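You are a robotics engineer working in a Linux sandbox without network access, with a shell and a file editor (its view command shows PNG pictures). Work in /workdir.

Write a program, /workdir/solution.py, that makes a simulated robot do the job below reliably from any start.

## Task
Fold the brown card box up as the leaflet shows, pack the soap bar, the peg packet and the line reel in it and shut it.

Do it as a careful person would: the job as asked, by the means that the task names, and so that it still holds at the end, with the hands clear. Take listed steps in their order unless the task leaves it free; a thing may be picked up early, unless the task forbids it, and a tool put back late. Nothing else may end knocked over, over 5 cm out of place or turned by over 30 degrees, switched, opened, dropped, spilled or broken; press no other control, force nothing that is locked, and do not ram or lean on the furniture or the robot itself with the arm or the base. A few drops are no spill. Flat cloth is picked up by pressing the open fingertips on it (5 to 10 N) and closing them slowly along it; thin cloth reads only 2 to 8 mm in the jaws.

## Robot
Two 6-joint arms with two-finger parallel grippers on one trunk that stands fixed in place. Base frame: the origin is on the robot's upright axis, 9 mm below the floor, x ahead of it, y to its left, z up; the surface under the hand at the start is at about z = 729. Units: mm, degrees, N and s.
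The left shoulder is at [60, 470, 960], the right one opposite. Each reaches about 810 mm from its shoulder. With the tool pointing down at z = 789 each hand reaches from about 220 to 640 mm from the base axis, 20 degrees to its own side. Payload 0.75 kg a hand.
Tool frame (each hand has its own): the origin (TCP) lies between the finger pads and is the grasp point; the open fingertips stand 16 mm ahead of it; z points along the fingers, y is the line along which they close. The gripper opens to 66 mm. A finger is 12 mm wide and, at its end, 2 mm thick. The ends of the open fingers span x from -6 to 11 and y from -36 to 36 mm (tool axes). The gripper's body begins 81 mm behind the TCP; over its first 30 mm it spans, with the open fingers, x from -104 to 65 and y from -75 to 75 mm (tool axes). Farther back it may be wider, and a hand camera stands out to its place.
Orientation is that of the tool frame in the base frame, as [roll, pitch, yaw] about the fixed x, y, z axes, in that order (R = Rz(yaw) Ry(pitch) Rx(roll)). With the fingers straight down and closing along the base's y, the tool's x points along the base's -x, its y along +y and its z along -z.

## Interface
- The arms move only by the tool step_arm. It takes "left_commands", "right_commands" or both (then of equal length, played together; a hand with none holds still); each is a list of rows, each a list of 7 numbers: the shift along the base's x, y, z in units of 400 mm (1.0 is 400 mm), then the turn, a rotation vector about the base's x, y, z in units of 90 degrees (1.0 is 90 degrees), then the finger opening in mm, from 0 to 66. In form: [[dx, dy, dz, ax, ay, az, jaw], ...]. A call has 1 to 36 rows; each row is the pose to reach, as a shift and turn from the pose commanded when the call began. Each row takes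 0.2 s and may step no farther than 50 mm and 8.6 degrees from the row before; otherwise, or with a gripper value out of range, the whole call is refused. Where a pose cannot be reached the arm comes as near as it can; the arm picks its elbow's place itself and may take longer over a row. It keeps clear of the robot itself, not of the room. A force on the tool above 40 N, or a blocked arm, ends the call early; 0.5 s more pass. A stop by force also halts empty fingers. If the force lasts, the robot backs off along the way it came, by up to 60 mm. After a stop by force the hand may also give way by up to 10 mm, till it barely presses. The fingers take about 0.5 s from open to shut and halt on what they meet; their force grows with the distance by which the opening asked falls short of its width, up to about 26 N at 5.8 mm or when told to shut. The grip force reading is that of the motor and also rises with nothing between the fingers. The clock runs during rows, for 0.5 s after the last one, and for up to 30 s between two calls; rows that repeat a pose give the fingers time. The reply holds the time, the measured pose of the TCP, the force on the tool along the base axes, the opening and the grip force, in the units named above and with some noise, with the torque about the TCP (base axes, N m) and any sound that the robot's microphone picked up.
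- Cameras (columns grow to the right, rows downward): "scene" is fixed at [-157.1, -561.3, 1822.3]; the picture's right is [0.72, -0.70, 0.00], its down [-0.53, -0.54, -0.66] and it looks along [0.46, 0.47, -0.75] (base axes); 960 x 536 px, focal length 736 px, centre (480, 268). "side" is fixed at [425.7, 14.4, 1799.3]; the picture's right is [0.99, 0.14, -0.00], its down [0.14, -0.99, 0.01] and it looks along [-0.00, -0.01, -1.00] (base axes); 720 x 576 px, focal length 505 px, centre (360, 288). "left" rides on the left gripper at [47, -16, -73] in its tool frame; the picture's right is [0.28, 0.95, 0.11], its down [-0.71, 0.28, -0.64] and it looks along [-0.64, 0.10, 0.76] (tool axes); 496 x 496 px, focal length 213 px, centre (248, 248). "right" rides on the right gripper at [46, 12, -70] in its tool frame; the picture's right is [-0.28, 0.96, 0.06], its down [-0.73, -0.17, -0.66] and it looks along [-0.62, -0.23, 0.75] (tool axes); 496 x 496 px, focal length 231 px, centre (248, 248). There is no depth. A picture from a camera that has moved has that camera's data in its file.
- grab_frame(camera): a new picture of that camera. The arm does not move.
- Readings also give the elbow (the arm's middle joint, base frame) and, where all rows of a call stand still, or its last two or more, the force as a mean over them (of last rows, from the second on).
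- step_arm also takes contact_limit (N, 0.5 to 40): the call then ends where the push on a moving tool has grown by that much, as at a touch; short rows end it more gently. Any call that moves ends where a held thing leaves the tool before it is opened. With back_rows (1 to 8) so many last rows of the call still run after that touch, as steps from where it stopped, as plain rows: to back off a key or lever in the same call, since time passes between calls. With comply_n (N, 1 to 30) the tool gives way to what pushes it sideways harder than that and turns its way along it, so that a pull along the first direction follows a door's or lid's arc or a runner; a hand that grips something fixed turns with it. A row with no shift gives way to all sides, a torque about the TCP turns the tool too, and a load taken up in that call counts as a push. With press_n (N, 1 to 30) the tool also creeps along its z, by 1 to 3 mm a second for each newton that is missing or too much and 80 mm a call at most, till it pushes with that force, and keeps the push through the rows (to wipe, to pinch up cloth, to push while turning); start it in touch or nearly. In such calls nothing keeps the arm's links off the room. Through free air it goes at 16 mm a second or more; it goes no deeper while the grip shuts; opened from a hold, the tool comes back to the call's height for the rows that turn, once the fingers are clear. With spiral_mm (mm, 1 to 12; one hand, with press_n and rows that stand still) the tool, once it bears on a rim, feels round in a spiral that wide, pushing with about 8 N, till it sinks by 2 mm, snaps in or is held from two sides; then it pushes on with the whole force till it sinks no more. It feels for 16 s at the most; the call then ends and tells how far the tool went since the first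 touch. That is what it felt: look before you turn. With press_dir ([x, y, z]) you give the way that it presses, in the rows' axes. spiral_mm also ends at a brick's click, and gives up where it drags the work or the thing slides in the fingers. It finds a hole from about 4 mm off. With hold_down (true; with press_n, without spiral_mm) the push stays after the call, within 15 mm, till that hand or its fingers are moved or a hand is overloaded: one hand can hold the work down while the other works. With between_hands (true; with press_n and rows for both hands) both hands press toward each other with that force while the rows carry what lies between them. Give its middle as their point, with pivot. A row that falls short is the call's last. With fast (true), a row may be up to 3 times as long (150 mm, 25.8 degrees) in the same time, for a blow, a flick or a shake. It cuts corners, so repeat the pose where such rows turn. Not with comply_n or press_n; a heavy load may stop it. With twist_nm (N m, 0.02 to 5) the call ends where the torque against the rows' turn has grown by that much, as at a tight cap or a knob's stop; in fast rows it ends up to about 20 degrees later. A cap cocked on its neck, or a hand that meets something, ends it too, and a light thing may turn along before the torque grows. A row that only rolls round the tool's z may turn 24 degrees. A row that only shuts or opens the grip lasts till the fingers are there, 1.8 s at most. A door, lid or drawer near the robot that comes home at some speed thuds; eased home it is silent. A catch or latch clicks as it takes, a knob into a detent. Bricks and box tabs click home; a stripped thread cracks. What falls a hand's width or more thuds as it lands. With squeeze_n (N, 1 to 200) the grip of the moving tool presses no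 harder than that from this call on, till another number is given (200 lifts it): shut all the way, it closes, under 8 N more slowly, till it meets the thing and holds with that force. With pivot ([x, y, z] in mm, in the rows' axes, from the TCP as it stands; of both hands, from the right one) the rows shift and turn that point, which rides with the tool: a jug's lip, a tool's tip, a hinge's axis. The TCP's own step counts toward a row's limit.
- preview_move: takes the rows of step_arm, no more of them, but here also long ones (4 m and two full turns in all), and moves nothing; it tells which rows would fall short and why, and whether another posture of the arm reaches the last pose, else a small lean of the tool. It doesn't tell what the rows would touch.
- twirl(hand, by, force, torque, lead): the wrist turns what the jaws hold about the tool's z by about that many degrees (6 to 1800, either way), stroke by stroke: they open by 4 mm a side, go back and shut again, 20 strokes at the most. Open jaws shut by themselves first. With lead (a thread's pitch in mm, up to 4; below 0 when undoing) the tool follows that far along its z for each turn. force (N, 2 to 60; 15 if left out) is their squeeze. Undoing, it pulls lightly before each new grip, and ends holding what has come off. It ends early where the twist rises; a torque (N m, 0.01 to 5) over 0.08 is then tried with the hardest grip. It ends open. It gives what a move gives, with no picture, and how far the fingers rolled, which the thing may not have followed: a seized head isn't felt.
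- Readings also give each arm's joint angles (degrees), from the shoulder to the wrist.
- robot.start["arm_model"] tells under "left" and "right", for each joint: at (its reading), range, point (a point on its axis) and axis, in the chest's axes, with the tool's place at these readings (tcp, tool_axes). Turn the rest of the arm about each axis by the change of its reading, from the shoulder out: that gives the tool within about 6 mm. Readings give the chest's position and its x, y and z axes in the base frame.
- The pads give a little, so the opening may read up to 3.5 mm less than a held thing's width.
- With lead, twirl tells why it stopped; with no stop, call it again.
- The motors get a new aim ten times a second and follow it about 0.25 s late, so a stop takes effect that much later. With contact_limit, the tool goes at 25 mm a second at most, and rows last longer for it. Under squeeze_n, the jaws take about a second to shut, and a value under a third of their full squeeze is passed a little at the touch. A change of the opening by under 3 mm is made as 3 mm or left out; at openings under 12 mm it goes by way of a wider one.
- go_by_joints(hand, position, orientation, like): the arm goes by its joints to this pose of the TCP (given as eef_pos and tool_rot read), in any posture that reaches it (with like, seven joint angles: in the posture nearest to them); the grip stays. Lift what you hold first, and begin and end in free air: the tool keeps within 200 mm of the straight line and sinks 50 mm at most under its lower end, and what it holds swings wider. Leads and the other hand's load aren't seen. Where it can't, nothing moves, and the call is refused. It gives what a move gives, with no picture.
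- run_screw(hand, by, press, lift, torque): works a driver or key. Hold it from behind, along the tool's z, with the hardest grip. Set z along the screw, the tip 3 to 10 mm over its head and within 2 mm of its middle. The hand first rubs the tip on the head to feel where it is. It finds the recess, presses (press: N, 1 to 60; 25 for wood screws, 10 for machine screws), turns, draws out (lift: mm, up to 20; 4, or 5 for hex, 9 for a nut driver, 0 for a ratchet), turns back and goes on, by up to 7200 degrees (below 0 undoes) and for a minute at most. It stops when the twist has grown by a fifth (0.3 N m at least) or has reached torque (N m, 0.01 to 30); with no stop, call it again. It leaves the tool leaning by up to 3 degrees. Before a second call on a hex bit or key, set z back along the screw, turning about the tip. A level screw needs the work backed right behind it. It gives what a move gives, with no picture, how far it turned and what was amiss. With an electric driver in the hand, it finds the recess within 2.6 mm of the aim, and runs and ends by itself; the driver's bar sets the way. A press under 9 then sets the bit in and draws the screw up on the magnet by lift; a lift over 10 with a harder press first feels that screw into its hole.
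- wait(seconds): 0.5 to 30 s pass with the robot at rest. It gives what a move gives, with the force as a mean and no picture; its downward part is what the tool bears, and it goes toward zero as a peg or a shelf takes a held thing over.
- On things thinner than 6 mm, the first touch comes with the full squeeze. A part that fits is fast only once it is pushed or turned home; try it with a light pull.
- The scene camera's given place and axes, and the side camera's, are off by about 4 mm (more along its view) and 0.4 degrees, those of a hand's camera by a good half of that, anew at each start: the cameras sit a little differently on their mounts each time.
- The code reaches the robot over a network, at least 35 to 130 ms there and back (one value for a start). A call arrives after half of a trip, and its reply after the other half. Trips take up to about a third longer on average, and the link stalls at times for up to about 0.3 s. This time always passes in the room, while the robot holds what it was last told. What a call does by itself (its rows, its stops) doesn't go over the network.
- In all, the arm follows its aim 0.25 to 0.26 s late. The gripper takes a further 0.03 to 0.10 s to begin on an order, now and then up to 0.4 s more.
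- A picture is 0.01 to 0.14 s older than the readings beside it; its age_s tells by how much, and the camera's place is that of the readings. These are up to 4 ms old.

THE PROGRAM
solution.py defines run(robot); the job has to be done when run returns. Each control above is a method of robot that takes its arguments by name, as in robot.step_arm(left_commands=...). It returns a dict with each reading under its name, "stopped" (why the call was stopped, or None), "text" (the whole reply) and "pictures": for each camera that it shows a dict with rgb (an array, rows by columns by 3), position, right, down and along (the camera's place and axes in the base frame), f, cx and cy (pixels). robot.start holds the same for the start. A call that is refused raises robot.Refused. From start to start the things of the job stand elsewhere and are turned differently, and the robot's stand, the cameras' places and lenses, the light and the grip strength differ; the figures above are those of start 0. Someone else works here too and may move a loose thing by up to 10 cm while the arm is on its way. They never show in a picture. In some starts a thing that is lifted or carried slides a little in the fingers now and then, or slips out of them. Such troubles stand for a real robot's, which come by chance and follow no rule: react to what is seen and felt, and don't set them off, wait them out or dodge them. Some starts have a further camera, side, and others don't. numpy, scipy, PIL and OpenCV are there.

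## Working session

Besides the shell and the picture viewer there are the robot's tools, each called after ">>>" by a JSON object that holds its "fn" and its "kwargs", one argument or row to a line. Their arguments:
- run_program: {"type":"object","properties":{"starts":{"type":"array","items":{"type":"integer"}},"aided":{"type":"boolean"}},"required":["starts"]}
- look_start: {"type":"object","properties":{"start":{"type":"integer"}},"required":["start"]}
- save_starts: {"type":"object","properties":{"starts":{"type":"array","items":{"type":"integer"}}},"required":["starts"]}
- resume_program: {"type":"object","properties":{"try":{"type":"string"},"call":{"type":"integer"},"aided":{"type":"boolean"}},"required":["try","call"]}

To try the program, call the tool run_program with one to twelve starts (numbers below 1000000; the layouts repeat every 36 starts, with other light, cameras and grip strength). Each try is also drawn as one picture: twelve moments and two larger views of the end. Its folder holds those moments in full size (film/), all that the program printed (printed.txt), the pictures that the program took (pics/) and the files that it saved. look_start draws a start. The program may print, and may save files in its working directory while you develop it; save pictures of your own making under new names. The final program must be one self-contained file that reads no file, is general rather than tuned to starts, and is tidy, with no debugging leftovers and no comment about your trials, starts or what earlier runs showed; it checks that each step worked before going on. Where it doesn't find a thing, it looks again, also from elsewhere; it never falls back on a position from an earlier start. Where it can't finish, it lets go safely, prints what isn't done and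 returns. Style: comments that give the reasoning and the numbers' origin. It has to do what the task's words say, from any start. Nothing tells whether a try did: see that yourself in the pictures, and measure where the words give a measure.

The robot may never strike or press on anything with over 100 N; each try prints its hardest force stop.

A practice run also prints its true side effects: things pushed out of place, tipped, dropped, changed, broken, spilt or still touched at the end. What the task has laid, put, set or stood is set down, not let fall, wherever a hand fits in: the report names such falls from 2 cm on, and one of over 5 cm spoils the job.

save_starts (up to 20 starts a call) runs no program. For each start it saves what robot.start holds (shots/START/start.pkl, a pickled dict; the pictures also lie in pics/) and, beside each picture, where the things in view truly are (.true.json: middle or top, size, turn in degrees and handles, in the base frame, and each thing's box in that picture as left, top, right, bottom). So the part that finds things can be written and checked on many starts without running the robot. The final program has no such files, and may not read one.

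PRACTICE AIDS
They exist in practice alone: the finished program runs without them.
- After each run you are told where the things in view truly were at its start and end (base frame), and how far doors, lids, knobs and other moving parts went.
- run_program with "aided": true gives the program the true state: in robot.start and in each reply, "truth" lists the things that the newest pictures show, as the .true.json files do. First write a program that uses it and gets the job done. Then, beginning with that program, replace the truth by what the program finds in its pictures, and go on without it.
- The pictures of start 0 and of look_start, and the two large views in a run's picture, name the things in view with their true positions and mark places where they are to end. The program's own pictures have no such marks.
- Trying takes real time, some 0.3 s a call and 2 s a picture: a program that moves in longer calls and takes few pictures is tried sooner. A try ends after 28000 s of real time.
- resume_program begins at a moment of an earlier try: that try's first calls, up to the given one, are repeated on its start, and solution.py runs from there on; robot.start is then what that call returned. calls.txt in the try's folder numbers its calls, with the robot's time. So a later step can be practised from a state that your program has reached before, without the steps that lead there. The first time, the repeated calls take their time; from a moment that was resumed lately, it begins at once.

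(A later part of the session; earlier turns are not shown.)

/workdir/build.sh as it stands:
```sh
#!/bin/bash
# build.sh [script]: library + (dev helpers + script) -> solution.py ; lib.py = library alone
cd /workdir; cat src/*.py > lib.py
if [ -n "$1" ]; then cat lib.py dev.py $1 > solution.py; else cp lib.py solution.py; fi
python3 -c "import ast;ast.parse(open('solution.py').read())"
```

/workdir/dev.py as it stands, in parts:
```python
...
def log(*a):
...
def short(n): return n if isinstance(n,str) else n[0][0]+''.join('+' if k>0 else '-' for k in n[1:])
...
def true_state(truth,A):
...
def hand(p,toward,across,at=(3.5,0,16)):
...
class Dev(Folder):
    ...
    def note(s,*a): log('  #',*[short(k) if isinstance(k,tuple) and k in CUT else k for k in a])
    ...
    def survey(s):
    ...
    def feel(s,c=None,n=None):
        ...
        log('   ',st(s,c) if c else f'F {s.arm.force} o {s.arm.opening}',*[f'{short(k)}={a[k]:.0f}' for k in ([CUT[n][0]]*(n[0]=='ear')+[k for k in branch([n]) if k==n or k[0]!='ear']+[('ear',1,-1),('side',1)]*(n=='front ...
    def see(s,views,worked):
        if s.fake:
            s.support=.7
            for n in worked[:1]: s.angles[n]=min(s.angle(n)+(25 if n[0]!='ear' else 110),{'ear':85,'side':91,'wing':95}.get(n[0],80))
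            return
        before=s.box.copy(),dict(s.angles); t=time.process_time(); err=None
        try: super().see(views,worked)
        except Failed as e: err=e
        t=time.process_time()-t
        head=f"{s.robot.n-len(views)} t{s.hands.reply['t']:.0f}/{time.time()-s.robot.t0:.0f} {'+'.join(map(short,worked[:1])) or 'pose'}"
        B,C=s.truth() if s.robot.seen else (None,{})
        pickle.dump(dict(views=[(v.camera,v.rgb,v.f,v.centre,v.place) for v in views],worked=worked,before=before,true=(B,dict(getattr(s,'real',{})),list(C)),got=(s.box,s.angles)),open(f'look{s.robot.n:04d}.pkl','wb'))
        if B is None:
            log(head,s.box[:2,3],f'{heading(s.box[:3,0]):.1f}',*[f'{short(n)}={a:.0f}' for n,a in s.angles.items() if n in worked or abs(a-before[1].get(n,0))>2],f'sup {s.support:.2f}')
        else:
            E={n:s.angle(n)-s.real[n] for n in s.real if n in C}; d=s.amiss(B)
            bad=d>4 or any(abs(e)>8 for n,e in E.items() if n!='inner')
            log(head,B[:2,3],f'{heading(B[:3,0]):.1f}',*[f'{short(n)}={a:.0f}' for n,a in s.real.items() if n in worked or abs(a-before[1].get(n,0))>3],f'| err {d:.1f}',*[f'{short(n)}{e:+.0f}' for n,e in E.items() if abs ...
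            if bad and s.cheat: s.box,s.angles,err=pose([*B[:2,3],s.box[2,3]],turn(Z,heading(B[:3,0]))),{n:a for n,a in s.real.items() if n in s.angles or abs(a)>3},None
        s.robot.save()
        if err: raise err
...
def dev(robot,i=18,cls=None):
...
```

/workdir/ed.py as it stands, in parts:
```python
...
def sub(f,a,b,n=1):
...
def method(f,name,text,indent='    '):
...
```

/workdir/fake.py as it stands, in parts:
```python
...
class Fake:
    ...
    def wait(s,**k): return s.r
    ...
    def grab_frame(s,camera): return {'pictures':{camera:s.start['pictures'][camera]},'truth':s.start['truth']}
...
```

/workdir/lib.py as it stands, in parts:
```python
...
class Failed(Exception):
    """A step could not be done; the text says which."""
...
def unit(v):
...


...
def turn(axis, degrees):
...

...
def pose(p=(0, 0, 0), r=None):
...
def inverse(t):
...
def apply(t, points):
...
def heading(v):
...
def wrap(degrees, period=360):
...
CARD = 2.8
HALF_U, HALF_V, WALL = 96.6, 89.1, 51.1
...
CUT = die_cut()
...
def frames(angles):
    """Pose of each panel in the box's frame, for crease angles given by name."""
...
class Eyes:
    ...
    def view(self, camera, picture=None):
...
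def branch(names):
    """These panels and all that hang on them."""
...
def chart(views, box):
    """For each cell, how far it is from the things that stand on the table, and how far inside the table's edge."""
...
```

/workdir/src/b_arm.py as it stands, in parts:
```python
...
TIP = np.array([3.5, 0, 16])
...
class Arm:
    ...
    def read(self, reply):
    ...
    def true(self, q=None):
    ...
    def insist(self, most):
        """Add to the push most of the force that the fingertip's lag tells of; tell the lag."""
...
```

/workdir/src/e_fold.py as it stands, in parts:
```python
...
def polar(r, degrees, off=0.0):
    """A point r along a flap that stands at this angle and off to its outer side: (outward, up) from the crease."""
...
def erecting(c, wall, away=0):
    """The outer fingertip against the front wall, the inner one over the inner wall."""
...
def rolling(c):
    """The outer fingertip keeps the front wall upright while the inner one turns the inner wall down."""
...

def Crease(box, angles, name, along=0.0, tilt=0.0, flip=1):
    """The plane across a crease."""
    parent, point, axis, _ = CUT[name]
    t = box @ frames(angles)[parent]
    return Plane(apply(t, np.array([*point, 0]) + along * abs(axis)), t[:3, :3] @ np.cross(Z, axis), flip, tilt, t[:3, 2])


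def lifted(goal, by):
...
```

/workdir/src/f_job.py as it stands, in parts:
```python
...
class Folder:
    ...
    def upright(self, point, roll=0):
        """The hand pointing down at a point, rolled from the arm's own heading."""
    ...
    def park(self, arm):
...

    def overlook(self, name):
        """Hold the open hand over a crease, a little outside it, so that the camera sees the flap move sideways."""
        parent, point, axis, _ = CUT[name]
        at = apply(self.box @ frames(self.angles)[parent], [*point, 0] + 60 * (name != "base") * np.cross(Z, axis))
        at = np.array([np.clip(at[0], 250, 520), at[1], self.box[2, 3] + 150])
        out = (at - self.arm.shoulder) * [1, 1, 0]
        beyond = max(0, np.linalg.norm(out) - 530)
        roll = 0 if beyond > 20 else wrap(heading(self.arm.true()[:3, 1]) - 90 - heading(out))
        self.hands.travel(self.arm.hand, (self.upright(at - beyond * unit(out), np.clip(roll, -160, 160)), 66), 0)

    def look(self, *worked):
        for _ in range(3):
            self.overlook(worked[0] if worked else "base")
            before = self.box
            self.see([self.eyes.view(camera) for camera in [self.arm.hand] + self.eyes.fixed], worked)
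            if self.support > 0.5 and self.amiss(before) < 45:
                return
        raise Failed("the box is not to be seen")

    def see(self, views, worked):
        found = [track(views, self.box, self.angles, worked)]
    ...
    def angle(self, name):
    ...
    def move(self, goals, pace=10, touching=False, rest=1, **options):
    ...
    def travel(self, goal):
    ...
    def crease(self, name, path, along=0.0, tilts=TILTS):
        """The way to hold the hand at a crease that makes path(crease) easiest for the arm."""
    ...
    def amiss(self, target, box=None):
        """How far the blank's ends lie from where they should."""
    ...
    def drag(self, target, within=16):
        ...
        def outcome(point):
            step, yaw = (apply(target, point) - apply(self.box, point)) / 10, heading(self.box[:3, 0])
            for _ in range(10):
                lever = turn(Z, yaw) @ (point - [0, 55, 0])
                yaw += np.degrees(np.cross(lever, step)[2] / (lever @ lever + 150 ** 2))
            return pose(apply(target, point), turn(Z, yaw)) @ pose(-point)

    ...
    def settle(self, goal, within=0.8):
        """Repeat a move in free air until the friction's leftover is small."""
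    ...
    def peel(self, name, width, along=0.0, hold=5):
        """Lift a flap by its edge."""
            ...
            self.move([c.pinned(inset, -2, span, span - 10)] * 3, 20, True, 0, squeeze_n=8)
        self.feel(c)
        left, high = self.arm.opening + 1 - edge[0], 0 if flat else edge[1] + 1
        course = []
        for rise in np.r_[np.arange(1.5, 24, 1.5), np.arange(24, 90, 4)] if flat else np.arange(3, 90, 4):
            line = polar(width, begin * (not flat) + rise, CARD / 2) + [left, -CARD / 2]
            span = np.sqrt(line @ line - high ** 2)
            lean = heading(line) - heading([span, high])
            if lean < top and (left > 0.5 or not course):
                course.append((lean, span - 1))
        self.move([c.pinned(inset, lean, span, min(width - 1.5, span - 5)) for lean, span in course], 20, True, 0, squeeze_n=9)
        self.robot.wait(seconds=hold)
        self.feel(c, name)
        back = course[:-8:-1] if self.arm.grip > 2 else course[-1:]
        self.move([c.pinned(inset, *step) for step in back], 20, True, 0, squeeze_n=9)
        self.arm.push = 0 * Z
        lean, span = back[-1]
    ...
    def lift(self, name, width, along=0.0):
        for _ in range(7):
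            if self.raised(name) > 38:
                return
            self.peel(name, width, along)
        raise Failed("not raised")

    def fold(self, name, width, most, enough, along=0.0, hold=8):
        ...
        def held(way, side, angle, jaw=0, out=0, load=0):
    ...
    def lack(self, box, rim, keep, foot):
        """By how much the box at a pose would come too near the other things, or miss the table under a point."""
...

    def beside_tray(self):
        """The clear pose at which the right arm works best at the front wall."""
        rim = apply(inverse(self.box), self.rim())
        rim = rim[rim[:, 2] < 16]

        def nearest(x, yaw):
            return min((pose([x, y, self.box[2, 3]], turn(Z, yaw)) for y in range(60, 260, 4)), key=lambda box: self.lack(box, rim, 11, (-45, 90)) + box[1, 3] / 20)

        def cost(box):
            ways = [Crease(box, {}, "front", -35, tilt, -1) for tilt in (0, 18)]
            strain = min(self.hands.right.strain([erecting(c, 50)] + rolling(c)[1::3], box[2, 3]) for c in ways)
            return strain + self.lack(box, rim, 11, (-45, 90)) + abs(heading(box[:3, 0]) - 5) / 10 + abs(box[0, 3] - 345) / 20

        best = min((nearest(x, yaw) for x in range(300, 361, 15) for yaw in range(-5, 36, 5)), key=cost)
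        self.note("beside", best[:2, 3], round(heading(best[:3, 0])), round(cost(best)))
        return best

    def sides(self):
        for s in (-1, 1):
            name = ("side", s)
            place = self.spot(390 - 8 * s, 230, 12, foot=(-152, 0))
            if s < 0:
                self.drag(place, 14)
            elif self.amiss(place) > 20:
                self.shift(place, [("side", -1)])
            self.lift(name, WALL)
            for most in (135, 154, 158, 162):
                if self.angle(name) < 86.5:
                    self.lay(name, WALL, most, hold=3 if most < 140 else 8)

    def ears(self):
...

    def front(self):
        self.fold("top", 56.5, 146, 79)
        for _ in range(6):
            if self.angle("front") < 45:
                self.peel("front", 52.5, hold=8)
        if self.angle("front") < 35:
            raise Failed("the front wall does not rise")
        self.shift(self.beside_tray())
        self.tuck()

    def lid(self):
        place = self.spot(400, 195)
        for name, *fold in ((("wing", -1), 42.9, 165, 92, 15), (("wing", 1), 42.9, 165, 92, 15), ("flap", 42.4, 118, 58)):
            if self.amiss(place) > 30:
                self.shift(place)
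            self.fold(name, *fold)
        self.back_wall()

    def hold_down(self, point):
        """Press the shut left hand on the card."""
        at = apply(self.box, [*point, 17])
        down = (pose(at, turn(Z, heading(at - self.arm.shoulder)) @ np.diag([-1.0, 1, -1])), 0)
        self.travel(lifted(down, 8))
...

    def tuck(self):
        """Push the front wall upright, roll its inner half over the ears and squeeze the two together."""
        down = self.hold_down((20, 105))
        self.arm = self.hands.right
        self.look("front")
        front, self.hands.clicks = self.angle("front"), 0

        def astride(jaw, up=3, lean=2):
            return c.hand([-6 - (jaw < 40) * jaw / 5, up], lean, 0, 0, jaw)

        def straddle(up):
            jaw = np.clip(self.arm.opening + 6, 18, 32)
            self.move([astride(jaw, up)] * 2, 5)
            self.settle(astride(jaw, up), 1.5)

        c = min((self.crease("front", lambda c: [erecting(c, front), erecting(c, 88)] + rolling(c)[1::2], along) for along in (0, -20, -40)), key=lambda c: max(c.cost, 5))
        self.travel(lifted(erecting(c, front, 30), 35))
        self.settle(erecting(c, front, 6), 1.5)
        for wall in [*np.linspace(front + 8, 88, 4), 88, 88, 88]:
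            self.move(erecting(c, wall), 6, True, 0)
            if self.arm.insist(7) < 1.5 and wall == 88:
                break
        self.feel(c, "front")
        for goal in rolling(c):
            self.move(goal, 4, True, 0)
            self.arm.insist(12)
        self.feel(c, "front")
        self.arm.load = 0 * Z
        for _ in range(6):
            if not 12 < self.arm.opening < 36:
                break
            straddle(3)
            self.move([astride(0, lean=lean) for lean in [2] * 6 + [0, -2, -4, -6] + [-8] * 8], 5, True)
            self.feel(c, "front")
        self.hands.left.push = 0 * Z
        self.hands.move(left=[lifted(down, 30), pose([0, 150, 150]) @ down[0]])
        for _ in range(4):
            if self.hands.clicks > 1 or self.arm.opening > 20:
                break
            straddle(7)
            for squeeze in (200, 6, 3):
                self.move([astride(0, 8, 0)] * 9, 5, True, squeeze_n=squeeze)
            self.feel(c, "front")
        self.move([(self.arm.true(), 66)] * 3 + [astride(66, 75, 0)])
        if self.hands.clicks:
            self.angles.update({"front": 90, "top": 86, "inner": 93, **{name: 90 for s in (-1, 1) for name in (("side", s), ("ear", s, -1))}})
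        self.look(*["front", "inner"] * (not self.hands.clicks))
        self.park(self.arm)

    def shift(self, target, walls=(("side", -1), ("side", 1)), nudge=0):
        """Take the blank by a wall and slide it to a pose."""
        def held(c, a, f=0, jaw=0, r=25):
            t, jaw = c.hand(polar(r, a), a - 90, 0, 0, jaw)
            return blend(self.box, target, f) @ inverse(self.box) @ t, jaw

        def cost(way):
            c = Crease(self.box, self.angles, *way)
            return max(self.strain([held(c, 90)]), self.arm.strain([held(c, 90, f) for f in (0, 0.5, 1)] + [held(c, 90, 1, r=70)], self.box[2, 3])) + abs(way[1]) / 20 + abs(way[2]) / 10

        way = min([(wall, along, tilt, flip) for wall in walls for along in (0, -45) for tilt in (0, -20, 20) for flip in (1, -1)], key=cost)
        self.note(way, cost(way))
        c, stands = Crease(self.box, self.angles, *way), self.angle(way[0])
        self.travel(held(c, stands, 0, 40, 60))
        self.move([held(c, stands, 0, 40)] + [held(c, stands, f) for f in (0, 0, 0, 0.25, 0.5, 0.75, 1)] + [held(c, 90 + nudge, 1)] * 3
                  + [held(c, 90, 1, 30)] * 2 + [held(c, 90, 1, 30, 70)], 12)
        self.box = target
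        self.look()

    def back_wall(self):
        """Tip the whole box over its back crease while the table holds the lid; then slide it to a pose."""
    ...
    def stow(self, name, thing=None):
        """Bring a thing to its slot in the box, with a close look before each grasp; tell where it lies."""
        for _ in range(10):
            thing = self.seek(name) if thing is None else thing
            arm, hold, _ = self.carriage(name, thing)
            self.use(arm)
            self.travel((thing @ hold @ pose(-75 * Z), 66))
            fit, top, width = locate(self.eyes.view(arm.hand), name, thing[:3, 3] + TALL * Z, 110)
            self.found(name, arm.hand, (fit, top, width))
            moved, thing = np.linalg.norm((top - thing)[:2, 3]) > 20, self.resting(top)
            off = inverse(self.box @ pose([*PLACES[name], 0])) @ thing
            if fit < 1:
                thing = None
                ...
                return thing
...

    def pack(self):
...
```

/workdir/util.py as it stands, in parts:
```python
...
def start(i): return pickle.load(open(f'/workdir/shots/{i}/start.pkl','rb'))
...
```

```bash
cd /workdir && cat > /tmp/e.py <<'EOF'
from ed import *
F='f_job.py'
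method(F,'overlook','''
    def overlook(self, name, aside):
        """Hold the open hand over a crease, a little to one side, so that the camera sees the flap move sideways."""
        parent, point, axis, _ = CUT[name]
        at = apply(self.box @ frames(self.angles)[parent], [*point, 0] + aside * np.cross(Z, axis))
        at = np.array([np.clip(at[0], 250, 520), at[1], self.box[2, 3] + 150 + 3 * self.angle("back") * (self.angle("lid") < 80)])
        out = (at - self.arm.shoulder) * [1, 1, 0]
        beyond = max(0, np.linalg.norm(out) - 530)
        roll = 0 if beyond > 20 else wrap(heading(self.arm.true()[:3, 1]) - 90 - heading(out))
        self.hands.travel(self.arm.hand, (self.upright(at - beyond * unit(out), np.clip(roll, -160, 160)), 66), 0)
        return self.eyes.view(self.arm.hand)
''')
sub(F,'self.box[2, 3] + 150 + 3 * self.angle("back") * (self.angle("lid") < 80)','max(self.box[2, 3] + 150, self.rim()[:, 2].max() + 45)')
method(F,'look','''
    def look(self, *worked):
        for _ in range(3):
            before = self.box
            views = [self.overlook(worked[0] if worked else "base", aside) for aside in (-60, 60)]
            self.see(views + [self.eyes.view(camera) for camera in self.eyes.fixed], worked)
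            if self.support > 0.5 and self.amiss(before) < 60:
                return
        raise Failed("the box is not to be seen")
''')
sub(F,'if lean < top and (left > 0.5 or not course):','if lean < top and (left > 0.5 and begin + rise < 86 or not course):')
sub(F,'for _ in range(7):\n            if self.raised','for _ in range(10):\n            if self.raised')
method(F,'spot','''
    def spot(self, x, y, yaw=0, keep=30, foot=(0, 0), v=0):
        """The clear pose nearest to the one that puts the point v of the box's middle line at (x, y)."""
        rim = apply(inverse(self.box), self.rim()[::3])

        def placed(option):
            return pose([x + option[0], y + option[1], self.box[2, 3]], turn(Z, yaw + option[2])) @ pose(-v * Y)

        best = min(np.mgrid[0:41:10, -40:161:10, -9:16:3].reshape(3, -1).T, key=lambda option: abs(option) @ [1 / 5, 1 / 12, 1 / 2] + self.lack(placed(option), rim, keep, foot))
        self.note("spot", best + [x, y, yaw], round(self.lack(placed(best), rim, keep, foot), 1))
        return placed(best)
''')
method(F,'beside_tray','''
    def beside_tray(self, strain):
        """The clear pose at which the right arm works best at the front wall; strain(box) rates the work."""
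        rim = apply(inverse(self.box), self.rim())
        rim = rim[rim[:, 2] < 16]

        def nearest(x, yaw):
            return min((pose([x, y, self.box[2, 3]], turn(Z, yaw)) for y in range(90, 260, 4)), key=lambda box: self.lack(box, rim, 11, (-45, 90)) + box[1, 3] / 20)

        def cost(box):
            return strain(box) + self.lack(box, rim, 11, (-45, 90)) + abs(heading(box[:3, 0]) - 5) / 10 + abs(box[0, 3] - 345) / 20

        best = min((nearest(x, yaw) for x in range(315, 376, 15) for yaw in range(-5, 36, 5)), key=cost)
        self.note("beside", best[:2, 3], round(heading(best[:3, 0])), round(cost(best)))
        return best
''')
sub(F,'''        for s in (-1, 1):
            self.shift(self.spot(380, 310), [("side", s)], 3)
''','''''')
method(F,'front','''
    def front(self):
        def strain(box):
            ways = [Crease(box, {}, "front", -35, tilt, -1) for tilt in (0, 18)]
            return min(self.hands.right.strain([erecting(c, 50)] + rolling(c)[1::3], box[2, 3]) for c in ways)

        self.shift(self.spot(380, 310))
        self.fold("top", 56.5, 146, 79)
        for _ in range(3):
            if self.angle("front") < 80:
                for _ in range(6):
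                    if self.angle("front") < 36:
                        self.peel("front", 52.5, hold=8)
                if self.angle("front") < 28:
                    raise Failed("the front wall does not rise")
                self.shift(self.box, [("side", 1)], 3)
                self.shift(self.box, [("side", -1)], 3)
                self.shift(self.beside_tray(strain))
            if self.tuck():
                return
        raise Failed("the front wall's tabs do not click home")
''')
method(F,'lid','''
    def lid(self):
        for x, name, *fold in ((402, ("wing", -1), 42.9, 165, 93, 15), (365, ("wing", 1), 42.9, 165, 93, 15), (380, "flap", 42.4, 118, 58)):
            place = self.spot(x, 430, v=224)
            if self.amiss(place) > 20:
                self.shift(place)
            self.fold(name, *fold)
        self.back_wall()
''')
method(F,'tuck','''
    def tuck(self):
        """Push the front wall upright, roll its inner half over the ears and squeeze the two together; tell whether it locked."""
        down = self.hold_down((20, 105))
        self.arm = self.hands.right
        self.look("front")
        front, self.hands.clicks = self.angle("front"), 0

        def astride(jaw, up=3, lean=2):
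            return c.hand([-6 - (jaw < 40) * jaw / 5, up], lean, 0, 0, jaw)

        def straddle(up):
            jaw = np.clip(self.arm.opening + 6, 18, 32)
            self.move([astride(jaw, up)] * 2, 5)
            self.settle(astride(jaw, up), 1.5)

        c = min((self.crease("front", lambda c: [erecting(c, front), erecting(c, 88)] + rolling(c)[1::2], along) for along in (0, -20, -40)), key=lambda c: max(c.cost, 5))
        if front < 80:
            self.travel(lifted(erecting(c, front, 30), 35))
            self.settle(erecting(c, front, 6), 1.5)
            for wall in [*np.linspace(front + 8, 88, 4), 88, 88, 88]:
                self.move(erecting(c, wall), 6, True, 0)
                if self.arm.insist(7) < 1.5 and wall == 88:
                    break
            self.feel(c, "front")
            for goal in rolling(c):
                self.move(goal, 4, True, 0)
                self.arm.insist(12)
            self.feel(c, "front")
            self.arm.load = 0 * Z
        else:
            self.travel(astride(32, 65))
        for _ in range(6):
            if not 12 < self.arm.opening < 36:
                break
            straddle(3)
            self.move([astride(0, lean=lean) for lean in [2] * 6 + [0, -2, -4, -6] + [-8] * 8], 5, True)
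            self.feel(c, "front")
        self.hands.left.push = 0 * Z
        self.hands.move(left=[lifted(down, 30), pose([0, 150, 150]) @ down[0]])
        flat = self.arm.opening < 20
        for _ in range(4 * flat):
            if self.hands.clicks < 2:
                straddle(7)
                for squeeze in (200, 6, 3):
                    self.move([astride(0, 8, 0)] * 9, 5, True, squeeze_n=squeeze)
                self.feel(c, "front")
        self.move([(self.arm.true(), 66)] * 3 + [astride(66, 75, 0)])
        if self.hands.clicks:
            self.settle(c.hand([-4, 62], -10, 0))
            self.arm.push = -8 * Z
            self.move([c.hand([-4, 52.5], -10, 0)] * 3, 3, True)
            self.feel(c, "front")
            self.arm.push = 0 * Z
            self.move(astride(0, 75, 0))
            self.angles.update({"front": 90, "top": 86, "inner": 93, **{name: 90 for s in (-1, 1) for name in (("side", s), ("ear", s, -1))}})
        self.park(self.arm)
        self.look(*["front", "top"] * (not self.hands.clicks))
        return self.hands.clicks > 0
''')
sub(F,'def held(c, a, f=0, jaw=0, r=25):','def held(c, a, f=0, jaw=0, r=29):')
sub(F,'for along in (0, -45) for tilt','for along in (0, -45, 45) for tilt')
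sub(F,'if fit < 1:','if fit < 0.9:')
method(F,'shut','''
    def close(self):
        """The left hand pushes the lid over; the right one first stops the box from sliding, then tucks the flap in."""
        left, right, begin = self.hands.left, self.hands.right, self.angle("back")
        self.arm = right
        front = self.crease("front", lambda c: [guarding(c)] + [horn(c, *step[1:]) for step in HORN[::2]])
        self.arm = left
        back = self.crease("back", lambda c: swinging(c, begin)[::3])
        self.travel(swinging(back, begin)[0])
        self.arm = right
        self.travel(guarding(front, 15))
        self.settle(guarding(front), 1.5)
        self.arm = left
        self.move(swinging(back, begin)[1:-3], 15, True, 0)
        self.spy("up", front)
        for goal in swinging(back, begin)[-3:] + [pushing(back, 90, 62, 60)]:
            self.move(goal, 10, True, 0)
            left.insist(6)
        self.spy("over", front)
        self.hands.move(10, right=[horn(front, 30, 45, -35), horn(front, 30, 62, -25)])
        for lid, *finger in HORN:
            self.hands.move(6, (), 0, left=pushing(back, 90, lid, 60), right=horn(front, *finger))
            left.insist(10)
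            right.insist(5)
            self.spy("horn", front)
        right.load = 0 * Z
        self.hands.move(20, right=[horn(front, 10, 70, -45), horn(front, 90, 130, -30)])
        self.spy("out", front)
        for lid in (87, 90, 90):
            self.move(pushing(back, 90, lid, 60), 5, True, 0)
            left.insist(12)
        self.robot.wait(seconds=8)
        self.spy("pressed", front)
        left.load = 0 * Z
        self.move([pushing(back, 90, 60, 60), pushing(back, 90, 30, 80, 30), pushing(back, 60, 20, 200, 30)], 15)
        self.park(right)
        self.spy("free", front)

    def shut(self):
        def strain(box):
            fronts = [Crease(box, {}, "front", 0, tilt, -1) for tilt in (0, 18)]
            backs = [Crease(box, {}, "back", 0, tilt, flip) for tilt in (0, -18) for flip in (1, -1)]
            return (min(self.hands.right.strain([guarding(c), horn(c, *HORN[3][1:])], box[2, 3]) for c in fronts)
                    + min(self.hands.left.strain(swinging(c, self.angle("back"))[::4], box[2, 3]) for c in backs))

        self.shift(self.beside_tray(strain))
        self.close()
        self.angles.update(back=90, lid=90, flap=88)
        self.look("lid")
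''')
s=open('/workdir/src/e_fold.py').read()
s=s.replace('''def Crease(''','''def pushing(c, back, lid=0, along=150, away=0):
    """The shut fingers behind the lid: first with their backs on its far end, then with their tips on its face."""
    if back + lid < 68:
        return c.hand(polar(220, back, CARD / 2) - polar(18, 68, -2) + [away, 0], -45, 0)
    return c.hand(polar(WALL, back) + polar(along, back + lid, CARD / 2 + 2) + [away, 0], -45 + lid / 4, 0)


def swinging(c, begin):
    course = [(a,) for a in np.linspace(begin - 8, 80, 8)] + [(90, 5, 130), (92, 20, 100), (92, 38, 80), (91, 54, 66)]
    return [pushing(c, begin - 10, away=40)] + [pushing(c, *step) for step in course]


def guarding(c, away=0):
    return c.hand([4 + away, 30 + away], -45, 0)


HORN = [(62, 10, 62, -25), (64, -2, 62, -25), (66, -10, 61, -25), (66, -16, 60, -25), (72, -17, 58, -32), (78, -15, 57, -40), (83, -9, 57, -45)]


def horn(c, out, up, lean):
    return c.hand([out, up], lean, 0)


def Crease(''')
open('/workdir/src/e_fold.py','w').write(s)
sub('/workdir/dev.py','    def see(s,views,worked):','''    def spy(s,label,c):
        if s.fake or 'truth' not in s.robot.start: return
        a={}; r=s.robot.grab_frame(camera='scene'); B,_=true_state(r['truth'],a); s.robot.seen=[]
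        tips=[apply(inverse(c.frame)@A.true(),TIP)[1:] for A in (s.hands.left,s.hands.right)]
        log(s.robot.n-1,label,None if B is None else (inverse(s.box)@s.off@B)[:3,3],*[f'{short(k)}={a[k]:.0f}' for k in branch(['back']) if k in a],'L',tips[0],s.hands.left.load,'R',tips[1],s.hands.right.load)
    def see(s,views,worked):''')
EOF
PYTHONPATH=. python3 /tmp/e.py
cat > x/j2.py <<'EOF'
def main(robot):
    J=dev(robot)
    if J.fake: t=robot.start['truth']; J.box=true_state(t,{})[0]; J.room,J.inland=chart(list(J.eyes.first.values()),J.box)
    else: J.survey()
    if J.fake:
        tuck=J.tuck; J.tuck=lambda: tuck() or J.angles.update(front=90,top=86,inner=93) or True
        J.pack=lambda: None
    J.sides(); J.ears(); J.front(); J.lid(); J.pack(); J.shut()
EOF
./build.sh x/j2.py; for i in 12 35 4 30; do time python3 fake.py $i; grep -E 'beside|FAIL|crease (front|back)|\(\(' /tmp/fk/log.txt | cut -c1-100; done 2>&1 | grep -v '^$\|user\|sys'
```

```text
12 ok 453 941
real	0m23.485s
  # (('side', 1), 0, 0, 1) 0.0
  # (('side', 1), 0, 0, 1) 0.0
  # crease front 1.5 (0, -1)
  # crease front 1.4 (0, -1)
  # (('side', 1), 0, 0, 1) 0.0
  # (('side', -1), 0, -20, 1) 2.0
  # beside [345. 150.] 25 7
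  # (('side', 1), 0, 0, 1) 0.0
  # crease front 40.6 (25, -1)
  # crease front 12.5 (18, -1)
  # crease front 8.8 (18, -1)
  # (('side', 1), 0, 0, 1) 0.0
  # (('side', -1), 0, 0, 1) 0.0
  # beside [345. 162.] 5 0
  # (('side', 1), 0, 0, 1) 0.0
  # crease front 0.3 (0, -1)
  # crease back 0.4 (0, 1)
35 ok 457 953
real	0m22.775s
  # (('side', -1), 0, 0, 1) 0.0
  # (('side', -1), 0, 0, -1) 0.0
  # (('side', 1), 0, 0, 1) 0.0
  # crease front 1.6 (0, -1)
  # crease front 1.6 (0, -1)
  # (('side', 1), 0, 0, 1) 0.0
  # (('side', -1), 0, 0, -1) 0.47448963346749196
  # beside [345.  90.] 5 1
  # (('side', 1), 0, 0, 1) 0.0
  # crease front 6.5 (0, -1)
  # crease front 3.6 (0, -1)
  # crease front 2.1 (0, -1)
  # (('side', 1), 0, 0, 1) 0.0
  # (('side', -1), 0, 0, 1) 0.0
  # beside [360.  90.] 5 1
  # (('side', 1), 0, 0, 1) 0.0
  # crease front 0.4 (0, -1)
  # crease back 1.0 (0, 1)
4 ok 463 960
real	0m24.132s
  # (('side', -1), 0, 0, 1) 0.0
  # (('side', 1), 0, 0, 1) 0.0
  # (('side', 1), 0, 0, 1) 0.0
  # crease front 0.8 (0, -1)
  # crease front 0.8 (0, -1)
  # (('side', 1), 0, 0, 1) 0.0
  # (('side', -1), 0, 0, -1) 1.9886793841101706
  # beside [330. 130.] 35 4
  # (('side', 1), 0, 0, 1) 0.0
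  # crease front 18.6 (18, -1)
  # crease front 6.2 (18, -1)
  # crease front 3.9 (18, -1)
  # (('side', 1), 0, 0, 1) 0.0
  # (('side', -1), 0, 0, 1) 0.0
  # beside [345. 150.] 5 0
  # (('side', 1), 0, 0, 1) 0.0
  # crease front 0.4 (0, -1)
  # crease back 0.4 (0, 1)
30 ok 465 980
real	0m24.095s
  # (('side', -1), 0, 0, 1) 0.0
  # (('side', 1), 0, 0, 1) 0.0
  # (('side', -1), 0, -20, 1) 2.0
  # crease front 5.1 (0, -1)
  # crease front 2.1 (-10, -1)
  # (('side', 1), 0, 0, 1) 0.0
  # (('side', -1), 0, 0, -1) 0.09518393949695891
  # beside [315.  94.] 10 2
  # (('side', 1), 0, 0, 1) 0.0
  # crease front 3.7 (0, -1)
  # crease front 0.8 (0, -1)
  # crease front 0.3 (0, -1)
  # (('side', 1), 0, 0, -1) 0.6376248324305607
  # (('side', -1), 0, 0, 1) 0.0
  # (('side', -1), 0, 0, 1) 0.0
  # beside [360. 118.] 5 1
  # (('side', 1), 0, 0, 1) 0.0
  # crease front 0.4 (0, -1)
  # crease back 0.4 (0, 1)
```

```bash
cd /workdir && cat x/p1.py; cat an24.py | head -30; cat an25.py
```

```text
def main(robot):
    J=dev(robot)
    J.survey(); J.drag(J.spot(400,330),30); J.pack()
# planner feasibility on all layouts
from util import *; import time,sys,runpy
S=runpy.run_path('solution.py'); globals().update({k:v for k,v in S.items() if k not in('start','truth') and k[:2]!='__'})
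class R: pass
for i in range(int(sys.argv[1]),36,2):
    r=R(); r.start=start(i); T=layout(i); J=Folder(r); out=[]; J.note=lambda *a:out.append(a)
    z=T['brown card box']['centre'][2]; c,Rm=boxframe(T)
    J.room,J.inland=chart(list(J.eyes.first.values()),pose(c,Rm))
    if 'small white tray' in T:
        t=T['small white tray']; p=(TABLE-t['centre'][:2])@turn(Z,t['yaw'])[:2,:2]; d=abs(p)-np.array(t['size'][:2])/2; J.room=np.where(d.max(2)<0,d.max(2),np.linalg.norm(np.maximum(d,0),axis=2))
    J.inland=TABLE[...,0]-230
    J.box=pose([390,230,z]); J.angles={('side',1):90,('side',-1):90,'front':90,'top':86,'inner':93,'back':35,'flap':65,('wing',1):95,('wing',-1):95,**{('ear',s,e):85 for s in (1,-1) for e in (1,-1)}}
    s=''; t0=time.time(); worst=0
    for n in GOODS:
        if n not in T: continue
        th=J.resting(pose(T[n]['centre'],turn(Z,T[n]['yaw'])))
        for leg in range(2):
            try: a,h,tg=J.carriage(n,th)
            except Failed as e: s+=f' {n[0]} FAIL'; worst=99; break
            s+=f" {n[0] if leg==0 else '>'}{a.hand[0].upper()} {out[-1][2]:.0f}/{np.degrees(np.arccos(-h[2,2])):.0f}"; worst=max(worst,out[-1][2])
            th=tg
            if tg[1,3]>150: break
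    if worst>14: print(i,J.halfway()[:2],s,'%.0fs'%(time.time()-t0))
import sys,pickle,numpy as np,runpy
S=runpy.run_path('solution.py'); globals().update({k:v for k,v in S.items() if k[:2]!='__'})
from mont import mont; from PIL import Image
def load(f):
    D=pickle.load(open(f,'rb')); V=[]
    for cam,rgb,ff,c,pl in D['views']:
        v=View(dict(rgb=rgb,right=pl[:3,0],down=pl[:3,1],along=pl[:3,2],position=pl[:3,3],f=ff,cx=c[0]+.5,cy=c[1]+.5)); v.camera=cam; V.append(v)
    return D,V
if __name__=='__main__':
  ims=[]
  for f in sys.argv[1:]:
    D,V=load('runs/'+f+'.pkl'); n=D['worked'][0]; B,A=D['got']; t=D['true'][1].get(n,0)
    skip=set(PANELS)-set(branch([n]))|set(branch(D['worked'][1:]))
    print(f,n,round(t),round(A[n]),[(v.camera,round(merit([v],B,{**A,n:t},skip),1),round(merit([v],B,A,skip),1)) for v in V])
    ims.append(Image.fromarray(draw(V[0],panel_poses(B,A))[:560]))
  mont(ims,'v/a.png',2,800)
```

```bash
cd /workdir && sed -i 's/self.spot(x, 430, v=224)/self.spot(x, 450, v=224)/' src/f_job.py && ./build.sh x/j2.py && for r in 114_start12 114_start22 114_start4 103_start12 097_start22 112_start22; do grep -oE ' t[0-9]+/[0-9]+' runs/$r/log.txt | tail -1; done
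```

```text
 t1378/1702
 t1393/1731
 t1527/1863
 t931/1082
 t396/397
```

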